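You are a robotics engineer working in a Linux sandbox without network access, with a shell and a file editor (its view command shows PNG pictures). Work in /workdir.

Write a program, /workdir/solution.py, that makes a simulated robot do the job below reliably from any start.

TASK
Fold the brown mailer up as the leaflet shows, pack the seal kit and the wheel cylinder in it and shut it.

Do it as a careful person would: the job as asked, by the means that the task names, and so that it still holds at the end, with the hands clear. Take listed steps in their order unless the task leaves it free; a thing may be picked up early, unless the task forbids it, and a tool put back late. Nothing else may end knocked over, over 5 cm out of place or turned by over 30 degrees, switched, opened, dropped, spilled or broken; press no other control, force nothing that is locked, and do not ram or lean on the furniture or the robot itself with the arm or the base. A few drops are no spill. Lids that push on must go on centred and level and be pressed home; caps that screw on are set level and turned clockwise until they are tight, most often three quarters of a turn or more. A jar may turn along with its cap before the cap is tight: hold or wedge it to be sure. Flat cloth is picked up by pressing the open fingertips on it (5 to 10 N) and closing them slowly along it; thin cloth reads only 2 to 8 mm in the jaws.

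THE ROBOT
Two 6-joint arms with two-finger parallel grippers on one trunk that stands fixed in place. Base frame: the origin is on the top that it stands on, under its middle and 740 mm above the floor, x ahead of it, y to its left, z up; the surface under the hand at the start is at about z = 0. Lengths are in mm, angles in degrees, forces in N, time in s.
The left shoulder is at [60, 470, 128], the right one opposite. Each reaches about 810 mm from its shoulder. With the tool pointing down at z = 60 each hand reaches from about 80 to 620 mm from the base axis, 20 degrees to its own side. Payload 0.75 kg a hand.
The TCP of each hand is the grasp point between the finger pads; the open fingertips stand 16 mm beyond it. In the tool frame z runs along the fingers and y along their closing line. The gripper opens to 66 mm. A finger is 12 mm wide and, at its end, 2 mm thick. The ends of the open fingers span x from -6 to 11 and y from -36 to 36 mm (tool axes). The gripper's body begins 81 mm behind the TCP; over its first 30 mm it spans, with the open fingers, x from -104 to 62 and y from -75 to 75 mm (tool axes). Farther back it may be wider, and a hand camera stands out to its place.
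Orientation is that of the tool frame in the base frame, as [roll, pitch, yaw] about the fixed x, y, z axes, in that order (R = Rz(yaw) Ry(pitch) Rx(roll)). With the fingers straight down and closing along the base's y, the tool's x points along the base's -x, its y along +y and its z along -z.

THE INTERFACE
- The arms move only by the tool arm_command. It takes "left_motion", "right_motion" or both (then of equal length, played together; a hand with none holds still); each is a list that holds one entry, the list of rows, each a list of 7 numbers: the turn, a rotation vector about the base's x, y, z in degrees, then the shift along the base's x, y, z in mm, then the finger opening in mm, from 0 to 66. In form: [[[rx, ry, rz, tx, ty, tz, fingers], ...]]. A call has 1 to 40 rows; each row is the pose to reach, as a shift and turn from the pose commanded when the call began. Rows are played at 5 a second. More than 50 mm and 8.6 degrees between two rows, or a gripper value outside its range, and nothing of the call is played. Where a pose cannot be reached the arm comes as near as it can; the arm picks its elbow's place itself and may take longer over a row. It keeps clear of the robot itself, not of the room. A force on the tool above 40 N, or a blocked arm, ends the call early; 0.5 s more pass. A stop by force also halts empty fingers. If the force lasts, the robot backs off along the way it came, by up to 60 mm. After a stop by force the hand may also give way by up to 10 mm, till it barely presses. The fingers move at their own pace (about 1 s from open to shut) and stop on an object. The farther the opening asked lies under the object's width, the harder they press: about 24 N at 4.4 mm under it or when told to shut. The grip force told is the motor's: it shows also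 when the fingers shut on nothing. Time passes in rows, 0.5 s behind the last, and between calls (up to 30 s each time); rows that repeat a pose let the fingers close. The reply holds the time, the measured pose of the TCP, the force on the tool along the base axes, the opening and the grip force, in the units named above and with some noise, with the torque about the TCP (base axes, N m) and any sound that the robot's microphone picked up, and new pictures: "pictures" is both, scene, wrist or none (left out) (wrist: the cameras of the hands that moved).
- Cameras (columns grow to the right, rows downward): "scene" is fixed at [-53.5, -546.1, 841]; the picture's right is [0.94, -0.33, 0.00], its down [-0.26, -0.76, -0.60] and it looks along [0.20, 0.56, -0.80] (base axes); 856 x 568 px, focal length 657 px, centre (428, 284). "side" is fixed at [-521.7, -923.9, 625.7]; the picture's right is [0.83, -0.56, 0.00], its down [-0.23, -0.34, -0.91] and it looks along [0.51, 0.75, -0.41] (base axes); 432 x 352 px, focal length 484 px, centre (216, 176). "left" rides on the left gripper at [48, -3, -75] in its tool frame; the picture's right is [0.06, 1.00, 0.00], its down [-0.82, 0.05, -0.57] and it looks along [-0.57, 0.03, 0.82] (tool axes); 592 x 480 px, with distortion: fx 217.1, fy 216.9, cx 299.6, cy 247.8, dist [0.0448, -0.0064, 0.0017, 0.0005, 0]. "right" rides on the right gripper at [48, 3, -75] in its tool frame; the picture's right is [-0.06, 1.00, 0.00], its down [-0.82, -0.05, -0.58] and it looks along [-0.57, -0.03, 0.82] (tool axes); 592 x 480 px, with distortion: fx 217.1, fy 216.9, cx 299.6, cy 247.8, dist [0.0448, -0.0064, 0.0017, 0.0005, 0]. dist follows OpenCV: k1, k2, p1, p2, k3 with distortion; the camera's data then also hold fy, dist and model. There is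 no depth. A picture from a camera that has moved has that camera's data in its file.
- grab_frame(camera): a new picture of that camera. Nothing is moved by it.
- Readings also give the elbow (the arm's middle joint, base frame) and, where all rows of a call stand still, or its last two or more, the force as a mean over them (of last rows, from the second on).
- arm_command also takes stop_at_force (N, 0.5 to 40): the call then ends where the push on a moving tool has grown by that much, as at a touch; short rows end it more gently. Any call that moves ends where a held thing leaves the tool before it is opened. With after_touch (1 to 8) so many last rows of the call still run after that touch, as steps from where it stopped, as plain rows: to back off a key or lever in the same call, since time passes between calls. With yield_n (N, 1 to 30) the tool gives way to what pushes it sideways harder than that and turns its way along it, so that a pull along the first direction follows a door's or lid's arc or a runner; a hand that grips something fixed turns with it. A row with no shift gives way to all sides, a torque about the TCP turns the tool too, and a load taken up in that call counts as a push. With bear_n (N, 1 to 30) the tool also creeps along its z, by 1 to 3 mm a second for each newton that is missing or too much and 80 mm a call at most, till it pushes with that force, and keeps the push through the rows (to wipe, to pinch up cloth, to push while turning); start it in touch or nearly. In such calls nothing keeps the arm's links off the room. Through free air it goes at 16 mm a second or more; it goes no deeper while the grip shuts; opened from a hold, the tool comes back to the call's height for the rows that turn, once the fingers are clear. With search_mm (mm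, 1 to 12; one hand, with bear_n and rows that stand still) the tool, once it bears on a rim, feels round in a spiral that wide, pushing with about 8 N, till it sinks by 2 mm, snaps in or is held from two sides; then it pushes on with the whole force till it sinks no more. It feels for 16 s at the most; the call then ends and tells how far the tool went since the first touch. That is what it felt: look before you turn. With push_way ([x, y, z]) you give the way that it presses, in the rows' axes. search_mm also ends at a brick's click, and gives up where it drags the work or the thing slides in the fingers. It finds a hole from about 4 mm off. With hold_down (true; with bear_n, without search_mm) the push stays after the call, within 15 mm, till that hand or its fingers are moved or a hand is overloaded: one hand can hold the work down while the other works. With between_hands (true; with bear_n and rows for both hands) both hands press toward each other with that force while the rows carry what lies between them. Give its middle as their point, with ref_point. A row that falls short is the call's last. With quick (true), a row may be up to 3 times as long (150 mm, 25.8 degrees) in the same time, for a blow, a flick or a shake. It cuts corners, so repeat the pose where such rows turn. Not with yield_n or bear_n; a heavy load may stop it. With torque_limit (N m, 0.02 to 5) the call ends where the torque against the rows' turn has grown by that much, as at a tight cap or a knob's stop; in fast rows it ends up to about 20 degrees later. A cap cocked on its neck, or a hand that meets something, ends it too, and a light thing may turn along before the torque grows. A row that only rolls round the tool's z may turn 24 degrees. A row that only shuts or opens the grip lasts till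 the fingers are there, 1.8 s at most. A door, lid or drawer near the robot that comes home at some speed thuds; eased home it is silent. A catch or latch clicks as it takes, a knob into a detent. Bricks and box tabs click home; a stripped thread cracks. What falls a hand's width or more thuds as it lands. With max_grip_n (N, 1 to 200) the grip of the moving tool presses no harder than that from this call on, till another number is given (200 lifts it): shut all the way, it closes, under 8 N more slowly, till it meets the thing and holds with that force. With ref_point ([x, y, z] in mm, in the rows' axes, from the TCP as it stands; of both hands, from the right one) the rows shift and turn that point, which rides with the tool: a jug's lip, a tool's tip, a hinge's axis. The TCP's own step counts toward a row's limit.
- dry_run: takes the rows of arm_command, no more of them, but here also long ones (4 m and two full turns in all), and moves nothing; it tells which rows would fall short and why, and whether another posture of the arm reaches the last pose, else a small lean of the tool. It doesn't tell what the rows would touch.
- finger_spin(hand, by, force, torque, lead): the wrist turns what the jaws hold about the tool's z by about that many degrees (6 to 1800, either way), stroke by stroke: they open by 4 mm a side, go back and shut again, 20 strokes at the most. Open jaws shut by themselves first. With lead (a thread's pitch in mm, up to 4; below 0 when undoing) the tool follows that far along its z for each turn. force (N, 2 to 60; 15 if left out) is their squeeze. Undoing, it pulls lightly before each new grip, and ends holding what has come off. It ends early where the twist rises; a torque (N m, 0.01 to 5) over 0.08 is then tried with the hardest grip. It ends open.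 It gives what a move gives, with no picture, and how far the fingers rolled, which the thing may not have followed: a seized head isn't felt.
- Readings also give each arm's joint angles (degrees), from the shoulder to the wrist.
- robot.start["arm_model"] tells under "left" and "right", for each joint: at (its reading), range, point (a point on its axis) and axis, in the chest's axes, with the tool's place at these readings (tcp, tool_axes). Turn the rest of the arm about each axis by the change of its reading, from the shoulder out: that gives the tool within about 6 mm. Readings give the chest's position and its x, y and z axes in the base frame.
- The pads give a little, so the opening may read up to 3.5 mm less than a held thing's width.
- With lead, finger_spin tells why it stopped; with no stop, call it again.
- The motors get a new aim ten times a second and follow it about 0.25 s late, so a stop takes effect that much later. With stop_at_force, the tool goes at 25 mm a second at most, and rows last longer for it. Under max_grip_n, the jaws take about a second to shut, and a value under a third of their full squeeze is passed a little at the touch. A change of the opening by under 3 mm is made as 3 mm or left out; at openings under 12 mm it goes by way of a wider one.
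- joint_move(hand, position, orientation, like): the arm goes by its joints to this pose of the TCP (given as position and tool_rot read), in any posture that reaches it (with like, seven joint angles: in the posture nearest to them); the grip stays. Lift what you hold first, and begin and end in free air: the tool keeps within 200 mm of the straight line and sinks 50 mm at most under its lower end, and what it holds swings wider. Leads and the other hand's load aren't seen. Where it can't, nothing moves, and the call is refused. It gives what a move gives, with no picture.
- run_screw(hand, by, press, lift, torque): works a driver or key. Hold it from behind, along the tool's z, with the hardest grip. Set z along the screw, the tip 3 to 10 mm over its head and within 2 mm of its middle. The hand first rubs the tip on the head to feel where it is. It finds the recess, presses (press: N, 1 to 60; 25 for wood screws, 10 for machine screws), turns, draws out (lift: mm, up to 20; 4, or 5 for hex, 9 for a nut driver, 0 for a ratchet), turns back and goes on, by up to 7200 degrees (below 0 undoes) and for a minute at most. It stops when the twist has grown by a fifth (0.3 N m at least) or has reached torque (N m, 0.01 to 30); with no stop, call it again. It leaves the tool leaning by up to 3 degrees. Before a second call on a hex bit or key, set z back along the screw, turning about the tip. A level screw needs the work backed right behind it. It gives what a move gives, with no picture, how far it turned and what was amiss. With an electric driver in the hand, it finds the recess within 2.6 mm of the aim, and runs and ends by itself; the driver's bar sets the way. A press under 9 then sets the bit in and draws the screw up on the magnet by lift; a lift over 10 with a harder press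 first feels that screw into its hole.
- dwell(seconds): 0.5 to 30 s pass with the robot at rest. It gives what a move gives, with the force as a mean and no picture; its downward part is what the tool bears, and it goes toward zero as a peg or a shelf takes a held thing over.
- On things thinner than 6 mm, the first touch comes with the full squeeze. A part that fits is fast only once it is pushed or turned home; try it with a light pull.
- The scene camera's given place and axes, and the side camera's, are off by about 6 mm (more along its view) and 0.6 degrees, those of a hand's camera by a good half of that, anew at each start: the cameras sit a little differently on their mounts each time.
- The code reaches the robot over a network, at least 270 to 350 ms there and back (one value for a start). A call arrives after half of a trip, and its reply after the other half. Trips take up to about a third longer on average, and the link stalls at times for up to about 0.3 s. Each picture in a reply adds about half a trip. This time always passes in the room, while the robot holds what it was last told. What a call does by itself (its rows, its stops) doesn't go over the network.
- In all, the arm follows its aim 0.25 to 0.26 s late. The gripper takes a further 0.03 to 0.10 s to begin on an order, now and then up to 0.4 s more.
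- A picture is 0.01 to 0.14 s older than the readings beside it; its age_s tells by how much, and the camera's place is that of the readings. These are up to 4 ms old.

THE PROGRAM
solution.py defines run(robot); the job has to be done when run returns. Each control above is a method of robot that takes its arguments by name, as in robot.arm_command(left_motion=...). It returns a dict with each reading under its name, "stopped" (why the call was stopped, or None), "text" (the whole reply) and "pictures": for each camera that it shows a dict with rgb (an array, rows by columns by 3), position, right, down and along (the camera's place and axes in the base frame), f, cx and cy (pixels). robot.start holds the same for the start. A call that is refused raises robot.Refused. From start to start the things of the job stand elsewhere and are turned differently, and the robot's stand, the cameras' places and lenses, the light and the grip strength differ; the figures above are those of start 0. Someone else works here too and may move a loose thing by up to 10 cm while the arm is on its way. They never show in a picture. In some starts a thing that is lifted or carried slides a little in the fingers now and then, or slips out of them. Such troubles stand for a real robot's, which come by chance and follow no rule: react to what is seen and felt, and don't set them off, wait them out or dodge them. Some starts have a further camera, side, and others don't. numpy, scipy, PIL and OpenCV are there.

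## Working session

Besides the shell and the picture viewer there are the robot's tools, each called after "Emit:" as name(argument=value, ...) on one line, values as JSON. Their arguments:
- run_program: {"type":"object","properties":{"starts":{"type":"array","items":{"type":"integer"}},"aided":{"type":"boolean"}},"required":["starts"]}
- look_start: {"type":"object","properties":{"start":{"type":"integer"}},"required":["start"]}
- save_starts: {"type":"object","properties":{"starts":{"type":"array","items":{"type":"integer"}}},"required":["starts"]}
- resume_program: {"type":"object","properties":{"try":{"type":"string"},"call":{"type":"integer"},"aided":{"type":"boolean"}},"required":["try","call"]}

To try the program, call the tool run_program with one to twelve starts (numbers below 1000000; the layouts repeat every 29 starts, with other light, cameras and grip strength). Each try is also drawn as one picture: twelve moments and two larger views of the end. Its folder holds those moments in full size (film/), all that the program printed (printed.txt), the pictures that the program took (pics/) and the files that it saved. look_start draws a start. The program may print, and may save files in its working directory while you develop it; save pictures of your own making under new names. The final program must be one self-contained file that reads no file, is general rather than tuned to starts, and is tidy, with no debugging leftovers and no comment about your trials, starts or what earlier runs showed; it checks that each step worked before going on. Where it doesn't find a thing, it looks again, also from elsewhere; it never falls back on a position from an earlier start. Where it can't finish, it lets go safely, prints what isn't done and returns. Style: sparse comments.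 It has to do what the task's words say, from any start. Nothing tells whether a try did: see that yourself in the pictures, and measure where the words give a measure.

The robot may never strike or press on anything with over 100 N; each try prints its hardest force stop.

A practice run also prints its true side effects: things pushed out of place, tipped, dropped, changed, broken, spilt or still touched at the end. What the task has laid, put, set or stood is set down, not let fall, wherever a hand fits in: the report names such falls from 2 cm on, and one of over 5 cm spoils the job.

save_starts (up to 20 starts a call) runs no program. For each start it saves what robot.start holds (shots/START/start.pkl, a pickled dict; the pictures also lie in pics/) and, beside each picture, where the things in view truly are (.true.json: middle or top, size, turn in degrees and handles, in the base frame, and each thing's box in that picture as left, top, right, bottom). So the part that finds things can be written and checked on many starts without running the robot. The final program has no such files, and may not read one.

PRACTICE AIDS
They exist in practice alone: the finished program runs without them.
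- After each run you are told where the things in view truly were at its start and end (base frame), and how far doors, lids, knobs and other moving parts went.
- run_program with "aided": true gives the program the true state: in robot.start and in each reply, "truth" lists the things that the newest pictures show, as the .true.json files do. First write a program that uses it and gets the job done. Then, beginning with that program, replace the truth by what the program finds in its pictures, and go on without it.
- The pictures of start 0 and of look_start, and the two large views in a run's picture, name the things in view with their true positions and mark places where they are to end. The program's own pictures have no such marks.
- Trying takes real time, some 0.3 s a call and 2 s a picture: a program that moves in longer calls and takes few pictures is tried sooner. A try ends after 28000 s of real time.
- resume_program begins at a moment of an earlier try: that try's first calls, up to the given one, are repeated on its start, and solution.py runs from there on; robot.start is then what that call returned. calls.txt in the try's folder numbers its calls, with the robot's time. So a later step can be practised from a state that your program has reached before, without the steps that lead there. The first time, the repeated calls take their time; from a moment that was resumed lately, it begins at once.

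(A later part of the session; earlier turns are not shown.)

View /tmp/v.png

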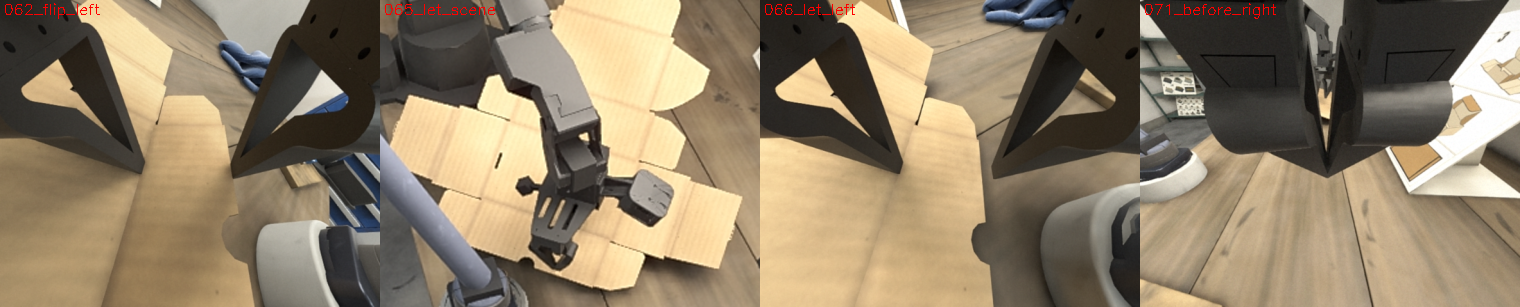

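```bash
cd /workdir; ls; wc -l dev/*.py
```

```text
__pycache__
a.sh
b.sh
dev
l.sh
mock.py
pics
rs.py
runs
shots
solution.py
start0
v.py
  131 dev/arm.py
   35 dev/box.py
   12 dev/c.py
   30 dev/cal4.py
   49 dev/chk.py
   63 dev/dbg.py
   13 dev/e10.py
   72 dev/geo.py
  328 dev/job.py
   11 dev/lay.py
   71 dev/lib0.py
   72 dev/plan.py
   10 dev/tab.py
   21 dev/util.py
    6 dev/x1.py
   10 dev/x2.py
  934 total
```

```bash
cd /workdir; cat dev/geo.py dev/box.py
```

```text
import numpy as np, cv2
from scipy.spatial.transform import Rotation as Rot
from scipy.optimize import least_squares
A = lambda *v: np.array(v, float)
def unit(v):
    v = np.asarray(v, float); return v / np.linalg.norm(v)
def rpy(v): return Rot.from_euler('xyz', v, degrees=True).as_matrix()
def rotv(v): return cv2.Rodrigues(np.radians(np.asarray(v, float)))[0]
def logr(R): return Rot.from_matrix(R).as_rotvec(degrees=True)
def Rz(a): return rotv([0, 0, a])
class Cam:
    def __init__(s, c):
        U, _, V = np.linalg.svd(np.array([c['right'], c['down'], c['along']], float).T)
        s.R, s.p = U @ V, np.array(c['position'], float)
        s.f = A(c['f'], c.get('fy', c['f'])); s.c = A(c['cx'], c['cy']); s.d = np.array(c.get('dist', [0] * 5), float)
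        s.rgb = np.asarray(c['rgb']); s.img = s.rgb.astype(np.float32)
    def pix(s, Q):
        z = np.maximum(Q[..., 2], 1.); x, y = Q[..., 0] / z, Q[..., 1] / z
        r2 = np.minimum(x * x + y * y, 4.); k1, k2, p1, p2, k3 = s.d
        k = 1 + r2 * (k1 + r2 * (k2 + r2 * k3))
        return np.stack([x * k + 2 * p1 * x * y + p2 * (r2 + 2 * x * x), y * k + p1 * (r2 + 2 * y * y) + 2 * p2 * x * y], -1) * s.f + s.c
    def proj(s, P, R=None, p=None):
        return s.pix((P - (s.p if p is None else p)) @ (s.R if R is None else R))
    def sample(s, q, img=None):
        q = q.astype(np.float32)
        return cv2.remap(s.img if img is None else img, q[..., 0], q[..., 1], cv2.INTER_LINEAR, borderValue=0)
HALF = [(-106, 0), (-106.8, 4), (-109, 7.4), (-112.5, 9.7), (-116.6, 10.5), (-116.6, 85), (-114.8, 85), (-113, 106.3), (-98.4, 132.3), (-58, 132.3), None,
        (-52.9, 136), (-52.9, 153.2), (-48.7, 153.2), (-48.7, 160), (-45.7, 223), (-12, 223), None, (12, 223), (45.7, 223), (48.7, 160), (48.7, 153.2), (52.9, 153.2), (52.9, 136), None,
        (58, 132.3), (98.4, 132.3), (113, 106.3), (113.5, 98), None, (124.5, 97.7), (131.8, 108.4), (141, 118), (150.7, 126), (160.3, 132.8), (189.5, 132.9), (209, 77), None,
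        (218, 72.6), (255, 72.4), (263, 70), (268.5, 65.6), (272.3, 60), (274.2, 52), (274.2, 0)]
def outline(half=HALF, step=4.):
    P, N, I = [], [], []
    for i, (a, b) in enumerate(zip(half, half[1:])):
        if a is None or b is None: continue
        a, b = A(*a), A(*b); L = np.linalg.norm(b - a)
        if L < 3.6: continue
        t = (b - a) / L; n = max(1, int((L - 3) / step))
        for k in range(n):
            q = a + t * (L / 2 + (k - (n - 1) / 2) * step)
            for sg in (1, -1):
                P.append((q[0], q[1] * sg, 3)); N.append((-t[1], t[0] * sg, 0)); I.append(i)
    return np.array(P), np.array(N), np.array(I)
OUT_P, OUT_N, OUT_I = outline()
def edge_search(cam, q, n, reach, feat):
    ts = np.arange(-reach - 3, reach + 3.01, .5)
    v = cam.sample(q[:, None] + n[:, None] * ts[None, :, None], feat)
    g = v[:, :-2] - v[:, 2:]
    g = cv2.GaussianBlur(g, (0, 0), 1., sigmaY=.01)
    inner = np.minimum(v[:, 0:-10], v[:, 2:-8]); outer = np.maximum(v[:, 10:], v[:, 8:-2])
    gg = g[:, 4:-4] * (1 - .3 * np.abs(ts[5:-5]) / reach) * (inner > .55) * (outer > .17)
    k = gg.argmax(1); r = np.arange(len(q))
    a, b, c = g[r, k + 3], g[r, k + 4], g[r, k + 5]
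    d = ts[k + 5] + .5 * np.clip(.5 * (a - c) / np.minimum(a - 2 * b + c, -1e-6), -1, 1)
    return d, gg[r, k] > .035
def fit_flat(cam, R, p, reaches=(24, 16, 10, 6, 4, 3)):
    """Camera pose (R, p) in the blank's frame."""
    h, w = cam.img.shape[:2]
    red = cv2.GaussianBlur(cam.img[..., 0] * .7 + cam.img[..., 1] * .3, (0, 0), .6)
    g = np.stack(np.meshgrid(np.arange(-90, 240, 15.), np.arange(-60, 61, 15.), [3.]), -1).reshape(1, -1, 3)
    v = cam.sample(cam.proj(g, R, p), red); feat = red / np.percentile(v[v > 0], 70)
    for reach in reaches:
        q = cam.proj(OUT_P, R, p); T = np.cross(OUT_N, A(0, 0, 1))
        t = cam.proj(OUT_P + T, R, p) - q; n = np.c_[t[:, 1], -t[:, 0]]; n /= np.linalg.norm(n, axis=1)[:, None]
        n *= np.sign(((cam.proj(OUT_P + OUT_N, R, p) - q) * n).sum(1))[:, None]
        d, ok = edge_search(cam, q, n, reach, feat)
        ok &= (q > 6).all(1) & (q < (w - 6, h - 6)).all(1) & (((OUT_P - p) @ R)[:, 2] > 20)
        tgt = ((q * n).sum(1) + d)[ok]; R0, p0 = R, p
        f = lambda x: np.r_[(cam.proj(OUT_P[ok], rotv(x[3:]) @ R0, p0 + x[:3]) * n[ok]).sum(1) - tgt, x[:3] / 30, x[3:] / 8]
        s = least_squares(f, np.zeros(6), loss='cauchy', f_scale=reach / 6, max_nfev=15)
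        R, p = rotv(s.x[3:]) @ R0, p0 + s.x[:3]
    res = s.fun[:-6]
    return R, p, dict(ok=ok, res=res, n=n, q=q, d=d, good=int((np.abs(res) < 1).sum()), rms=np.sqrt(np.mean(np.minimum(res ** 2, 1))), H=s.jac.T @ s.jac)
def mirrored(half): return half + [(u, -v) for u, v in half[::-1] if v]
def panels():
    """name: (parent, point on the crease, way in which the flat panel points, outline)"""
    P = dict(base=(None, (0, 0), (1, 0), mirrored([(-51.5, 88.2), (51.5, 88.2)])),
             front=('base', (-51.5, 0), (-1, 0), mirrored([(-116.6, 85), (-51.5, 85)])),
             back=('base', (51.5, 0), (1, 0), mirrored([(51.5, 85), (116.5, 85)])),
             lid=('back', (116.5, 0), (1, 0), mirrored([(116.5, 77), (216.1, 77)])),
             tuck=('lid', (216.1, 0), (1, 0), mirrored([(216.1, 72.6), (255, 72.4), (263, 70), (268.5, 65.6), (272.3, 60), (274.2, 52)])))
    ear = [(54.5, 85), (58, 132.3), (98.4, 132.3), (113, 106.3), (114.8, 85)]
    wing = [(120, 77), (124.5, 97.7), (131.8, 108.4), (141, 118), (150.7, 126), (160.3, 132.8), (189.5, 132.9), (209, 77)]
    band = lambda w0, v0, w1, v1: [(-w0, v0), (-w1, v1), (w1, v1), (w0, v0)]
    for s, n in ((1, 'L'), (-1, 'R')):
        for name, parent, v, poly in (('fear', 'front', 85, [(-u, v) for u, v in ear]), ('bear', 'back', 85, ear), ('wing', 'lid', 77, wing),
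                                      ('outer', 'base', 88.2, band(52.9, 88.2, 52.9, 153.2)), ('top', 'outer' + n, 153.2, band(48.7, 153.2, 48.7, 160)),
                                      ('inner', 'top' + n, 160, band(48.7, 160, 45.7, 223))):
            P[name + n] = (parent, (0, s * v), (0, s), [(u, s * v) for u, v in poly])
    return P
PANELS = panels()
class Mailer:
    """Pose and crease angles. Its frame: origin under the middle of the floor, u toward the lid, v to the left."""
    def __init__(s):
        s.p, s.yaw, s.angle = np.zeros(3), 0., dict.fromkeys(PANELS, 0.)
    def at(s, *p): return s.p + Rz(s.yaw) @ A(*p)
    def way(s, *p): return Rz(s.yaw) @ A(*p)
    def local(s, p): return (p - s.p) @ Rz(s.yaw)
    def aim(s, heading, tilt, roll=0): return aim(heading + s.yaw, tilt, roll)
    def frames(s, **angle):
        F = {}
        for name, (parent, at, out, _) in PANELS.items():
            if parent is None: F[name] = Rz(s.yaw), s.p; continue
            R, t = F[parent]; h = A(*at, 1.5); Q = rotv(A(out[1], -out[0], 0) * angle.get(name, s.angle[name]))
            F[name] = R @ Q, t + R @ (h - Q @ h)
        return F
    def on(s, name, u, v, z=1.5, **angle):
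        R, t = s.frames(**angle)[name]; return R @ A(u, v, z) + t
```

```bash
cd /workdir; cat dev/arm.py dev/dbg.py dev/x1.py
```

```text
def frame(z, x):
    z = unit(z); x = unit(np.asarray(x, float) - z * np.dot(x, z))
    return np.column_stack([x, np.cross(z, x), z])
DOWN = frame([0, 0, -1], [-1, 0, 0])
def aim(heading, tilt, roll=0):
    """Fingers lean by tilt from straight down toward heading; at roll 0 they close across that heading."""
    return Rz(heading) @ rotv([0, -tilt, 0]) @ Rz(roll) @ DOWN
JOINTS = [0, 1, 3, 4, 5, 6]
TIP = A(2., 0, 16)
class Kin:
    def __init__(s, m, chest):
        s.q0 = A(*m['at'])[JOINTS]; s.range = np.array(m['range'], float)[JOINTS]
        s.axis = [unit(m['axis'][j]) for j in JOINTS]; s.point = [A(*m['point'][j]) + chest for j in JOINTS]
        s.tcp = A(*m['tcp']) + chest
        U, _, V = np.linalg.svd(np.array(m['tool_axes'], float).T); s.tool = U @ V
    def fk(s, q, full=False):
        R, t, ax, pt = np.eye(3), np.zeros(3), [], []
        for a0, p0, d in zip(s.axis, s.point, q - s.q0):
            a, p = R @ a0, R @ p0 + t; ax.append(a); pt.append(p)
            Q = rotv(a * d); R = Q @ R; t = Q @ (t - p) + p
        p, R = R @ s.tcp + t, R @ s.tool
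        if not full: return p, R
        ax, pt = np.array(ax), np.array(pt)
        return p, R, np.r_[np.radians(np.cross(ax, p - pt)).T, ax.T], pt
    def ik(s, p, R, q):
        W = A(1, 1, 1, 3, 3, 3)
        for _ in range(60):
            p1, R1, J, _ = s.fk(q, True)
            e = np.r_[p - p1, np.degrees(cv2.Rodrigues(R @ R1.T)[0].ravel())] * W
            if np.abs(e).max() < .02: break
            J = J * W[:, None]; d = np.linalg.solve(J.T @ J + np.eye(6) * .01, J.T @ e)
            q = np.clip(q + d * min(1, 15 / np.abs(d).max()), *s.range.T)
        return q, np.abs(e).max()
    def solve(s, p, R):
        """Joint angles for a pose with the wrist bent downward, or None."""
        w = p - R[:, 2] * 200 - s.point[0]; w0 = s.point[4] - s.point[0]
        q1 = s.q0[0] + s.axis[0][2] * ((np.degrees(np.arctan2(w[1], w[0]) - np.arctan2(w0[1], w0[0])) + 180) % 360 - 180)
        for q6 in (0, 120, -120):
            q, err = s.ik(p, R, A(q1, 10, 100, 0, 60, q6))
            if err < 1 and q[4] > 0 and abs(q[3]) < 150: return q
class Hand:
    def __init__(s, bot, name):
        s.bot, s.name = bot, name
        s.kin = Kin(bot.last['arm_model'][name], A(0, 0, round(bot.last['chest position'][2])))
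        s.dq = np.zeros(6); s.way = np.zeros(6); s.bias = np.zeros(6)
        s.drag = A(.22, 1., .45, .12, .18, .05); s.doubt = np.array([np.diag([.1, (.35 * f) ** 2]) for f in s.drag]); s.learnt = s.q()
        s.aim = s.q(); s.cmd = s.kin.fk(s.aim + s.lead(s.aim))
        s.grip = float(np.clip(round(s.width()), 0, 66))
    def get(s, k): return np.array(s.bot.last[s.name + '_' + k], float)
    def width(s): return float(s.get('gripper_width'))
    def read(s): return s.get('position'), rpy(s.get('tool_rot'))
    def q(s):
        q = s.get('joint angles')[JOINTS]; p, R, J, _ = s.kin.fk(q, True); J = J[:3]
        return q + J.T @ np.linalg.solve(J @ J.T + np.eye(3) * .3, s.get('position') - p)
    def true(s): return s.kin.fk(s.q() + s.dq)
    def tip(s, off=TIP):
        p, R = s.true(); return p + R @ off
    def lead(s, q):
        """How far the command has to run ahead of each joint: sag under the arm's weight and friction."""
        r = s.stretch(q)
        return A(0, -.55 * r, -.45, 0, -.05, 0) + s.drag * s.way * A(1, .35 + .75 * r, 1, 1, 1, 1) + s.bias
    def stretch(s, q):
        pt = s.kin.fk(q, True)[3]; return np.linalg.norm(pt[4, :2] - pt[0, :2]) / 450
    def learn(s):
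        """Takes what the joints still lack, at rest in free air, into the estimates of sag and friction."""
        q = s.q(); miss = s.aim - q; moved = np.abs(q - s.learnt).max()
        for j, w in enumerate(s.way * A(1, .35 + .75 * s.stretch(q), 1, 1, 1, 1)):
            P = s.doubt[j] + np.diag([.02 + min(moved, 40) * .002, .0005]); H = A(1, w); K = P @ H / (H @ P @ H)
            s.bias[j] += K[0] * miss[j]; s.drag[j] = np.clip(s.drag[j] + K[1] * miss[j], 0, 2); s.doubt[j] = P - np.outer(K, H @ P)
        s.aim = s.learnt = q
    def rebase(s):
        s.cmd = s.read(); s.aim = s.q(); s.way = np.zeros(6); s.bias = np.zeros(6)
    def sunk(s, by): s.cmd = s.cmd[0] + by, s.cmd[1]
    def aimed(s, off=TIP):
        p, R = s.kin.fk(s.aim + s.dq); return p + R @ off, R
    def rows(s, way, speed, turn, off):
        p, R = s.aimed(off); q = s.aim + s.dq; g = s.grip; out = []
        for w in way:
            w = (*w, None, None)
            p1 = p if w[0] is None else np.asarray(w[0], float); R1 = R if w[1] is None else w[1]; g1 = g if w[2] is None else w[2]
            d = logr(R1 @ R.T)
            n = max(1, int(np.ceil(max(np.linalg.norm(p1 - p) / speed, np.linalg.norm(d) / turn) - 1e-3)))
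            for k in range(1, n + 1):
                Rk = rotv(d * k / n) @ R; pk = p + (p1 - p) * k / n
                q, err = s.kin.ik(pk - Rk @ off, Rk, q)
                if err > 1: raise ValueError('unreachable %s %s %s' % (s.name, pk, q))
                out.append((q - s.dq, g + (g1 - g) * k / n))
            p, R, g = p1, R1, g1
        return out
    def swing(s, p, R, grip, off, speed=40, turn=7.):
        """Rows to a pose far off: the point goes straight, the wrist turns the way its joints allow."""
        q0, q1 = s.aim + s.dq, s.kin.solve(p - R @ off, R); p0 = s.aimed(off)[0]
        if q1 is None: raise ValueError('unreachable %s %s' % (s.name, p))
        Rs = [s.kin.fk(q0 + (q1 - q0) * t)[1] for t in np.linspace(0, 1, 9)]
        return [(p0 + (p - p0) * k / 8, Rs[k], grip) for k in range(1, 9)] if abs(q1 - q0)[3:].max() > 60 else [(p, R, grip)]
    def play(s, rows):
        p0, R0 = s.cmd; out = []
        for q, s.grip in rows:
            s.way = np.clip(s.way + (q - s.aim) / .08, -1, 1); s.aim = q
            p, R = s.kin.fk(q + s.lead(q)); step, turn = p - s.cmd[0], logr(R @ s.cmd[1].T)
            k = 1 / max(1, np.linalg.norm(step) / 49, np.linalg.norm(turn) / 8.5)
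            s.cmd = p, R = s.cmd[0] + k * step, rotv(k * turn) @ s.cmd[1]
            out.append([*map(float, logr(R @ R0.T)), *map(float, p - p0), float(s.grip)])
        return [out]
class Bot:
    def __init__(s, robot):
        s.r = robot; s.last = robot.start; s.box = Mailer()
        s.L, s.R = Hand(s, 'left'), Hand(s, 'right')
    def call(s, name, **a):
        r = getattr(s.r, name)(**a)
        if 'left_position' in r: s.last = r
        return r
    def go(s, ways, speed=30, turn=6.5, hold=1, off=TIP, **kw):
        rows = {h: h.rows(w, speed, turn, off[h] if isinstance(off, dict) else off) for h, w in ways.items()}
        n = max(len(v) for v in rows.values()) + hold
        for v in rows.values(): v += [v[-1]] * (n - len(v))
        for i in range(0, n, 40):
            r = s.call('arm_command', **{h.name + '_motion': h.play(v[i:i + 40]) for h, v in rows.items()}, **kw)
            if r['stopped']:
                for h in rows: h.rebase()
                break
        return r
    def settle(s, goals, off=TIP, tol=1., n=3):
        for _ in range(n):
            bad = {h: [g] for h, g in goals.items() if np.linalg.norm(h.tip(off) - g[0]) > tol}
            for h in goals: h.learn()
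            if not bad: break
            s.go(bad, off=off)
    def resync(s, h):
        h.cmd = p, R = h.kin.fk(h.aim + h.lead(h.aim))
        s.call('joint_move', hand=h.name, position=[*map(float, p)], orientation=[*map(float, Rot.from_matrix(R).as_euler('xyz', degrees=True))])
import pickle, os, json
LOG = open('log.txt', 'w')
np.set_printoptions(precision=1, suppress=True, linewidth=200)
def log(*a): print(*a, file=LOG, flush=True)
MOCK = os.getcwd() == '/tmp/mock'
TRUTH, TRACE, N, STEP = {}, [], [0], ['']
NAMES = {'front wall': 'front', 'back wall': 'back', 'lid': 'lid', 'tuck flap': 'tuck'}
for _s, _n in (('left', 'L'), ('right', 'R')):
    NAMES.update({_s + k: v + _n for k, v in ((' front ear', 'fear'), (' back ear', 'bear'), (' lid wing', 'wing'), (' outer wall', 'outer'), (' wall top', 'top'), (' inner wall', 'inner'))})
KNOWN = tuple(h + k + ':' for h in ('left_', 'right_') for k in ('position', 'tool_rot', 'force', 'torque', 'gripper_width', 'gripper_force', 'joint angles', 'elbow')) + ('time_s', 'chest', 'taken', 'stops so', 'left_mean', 'right_mean', 'left joints allow', 'right joints allow', 'left_still', 'right_still')
def take(r):
    for x in r.get('truth') or []:
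        k = x['name'].replace('brown mailer ', ''); TRUTH[NAMES.get(k, k)] = x
_call, _go = Bot.call, Bot.go
def _logged(s, name, **a):
    N[0] += 1; r = _call(s, name, **a); take(r)
    for l in r.get('text', '').split('\n'):
        if l and not l.startswith(KNOWN) and name != 'grab_frame': log(N[0], '>>', l[:230])
    return r
def _traced(s, ways, *a, **k):
    q0 = {h: h.q() for h in ways}
    r = _go(s, ways, *a, **k)
    for h in ways:
        TRACE.append(dict(n=N[0], h=h.name, q0=q0[h], q=h.q(), aim=h.aim, way=h.way, bias=h.bias, qc=h.aim + h.lead(h.aim), F=h.get('force'), M=h.get('torque'), z=h.tip()[2], stop=r['stopped']))
    if r['stopped'] and 'limit' in r['stopped']: raise Failed('stop')
    return r
Bot.call, Bot.go = _logged, _traced
def show(b, tag, *hs, off=TIP):
    m = b.box
    for h in hs or (b.L, b.R):
        log(N[0], tag, h.name[0], 'tip', m.local(h.tip(off)), 'err', (h.tip(off) - h.aimed(off)[0]) @ Rz(m.yaw), 'F', (h.get('force') @ Rz(m.yaw)).round(), 'w', h.width())
def peek(b, tag, cams=('scene',), use=True, **expect):
    TRUTH.clear(); m = b.box
    if MOCK:
        b.r.expect(b, tag, expect); return
    for c in ('scene', 'left', 'right') if use and not tag.startswith('roll') else cams:
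        r = b.call('grab_frame', camera=c)
        pickle.dump((r, dict(b.last, expect=expect, step=STEP[0])), open('%03d_%s_%s.pkl' % (N[0], tag, c), 'wb'))
    t = TRUTH.get('brown mailer')
    log(N[0], tag, 't', b.last['time_s'], t and (t['centre'], t['yaw'] + 90, t['tilt']), ' '.join('%s=%.0f' % (k, TRUTH[k]['now']) for k in PANELS if abs(TRUTH.get(k, {}).get('now', 0)) >= 1.5))
    if use:
        if t and t['tilt'] < 3: m.p, m.yaw = A(*t['centre'][:2], 0), t['yaw'] + 90
        m.angle.update({k: TRUTH[k]['now'] for k in PANELS if 'now' in TRUTH.get(k, {})})
DQ0 = A(2.0, .4, -.5, -3.3, -.4, .2), A(-.2, 0, .3, -.3, .25, -4.3)
def steps(robot, todo):
    """Runs the steps; /workdir/resume.pkl (if there) is the state saved after one of them."""
    old = pickle.load(open('/workdir/resume.pkl', 'rb')) if os.path.exists('/workdir/resume.pkl') else None
    if old: robot.start.setdefault('arm_model', old['arm_model'])
    b = Bot(robot); model = robot.start['arm_model']; take(robot.start)
    if MOCK: robot.bot = b
    if old:
        for h in (b.L, b.R): vars(h).update(old[h.name])
        vars(b.box).update(old['box']); vars(b).update(old['bot']); N[0] = old['n']
        names = [n for n, _ in todo]; todo = todo[names.index(old['step'] + 'R' * (old['step'] not in names)) + 1:]
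        if MOCK: robot.place(old)
    for name, f in todo:
        log('==', name); STEP[0] = name
        try: f(b)
        except Failed as e: log('FAILED', e); peek(b, 'failed', ('scene', 'left', 'right')); return
        st = dict(step=name, n=N[0], arm_model=model, box=vars(b.box), last={k: v for k, v in b.last.items() if k != 'pictures'},
                  bot={k: v for k, v in vars(b).items() if k not in ('r', 'last', 'box', 'L', 'R')})
        for h in (b.L, b.R): st[h.name] = {k: v for k, v in vars(h).items() if k not in ('bot', 'kin')}
        pickle.dump(st, open('state_%s.pkl' % name, 'wb'))
R_, L_ = (lambda *fs: [sided(f, 'R') for f in fs]), (lambda *fs: [sided(f, 'L') for f in fs])
TODO = [start, turn1, flips, back_in, back_up, back_over, turn2, front_in, front_up, front_over, hold_left, wing_back, *R_(ear_b1, ear_b2, ear_f), upright, *R_(rehold, side_in, side_up, side_over, seat),
        cross, flip_left, hold_right, *L_(ear_b1, ear_b2, ear_f, side_in, side_up, side_over, seat), leave, pack,
        *L_(grip_wall), *R_(wing), *L_(loose), *R_(grip_wall), *L_(wing), *R_(loose), tuck_down, tuck, close]
def run(robot): steps(robot, [(f.__name__, f) for f in TODO[:STOP]])
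STOP = 99
```

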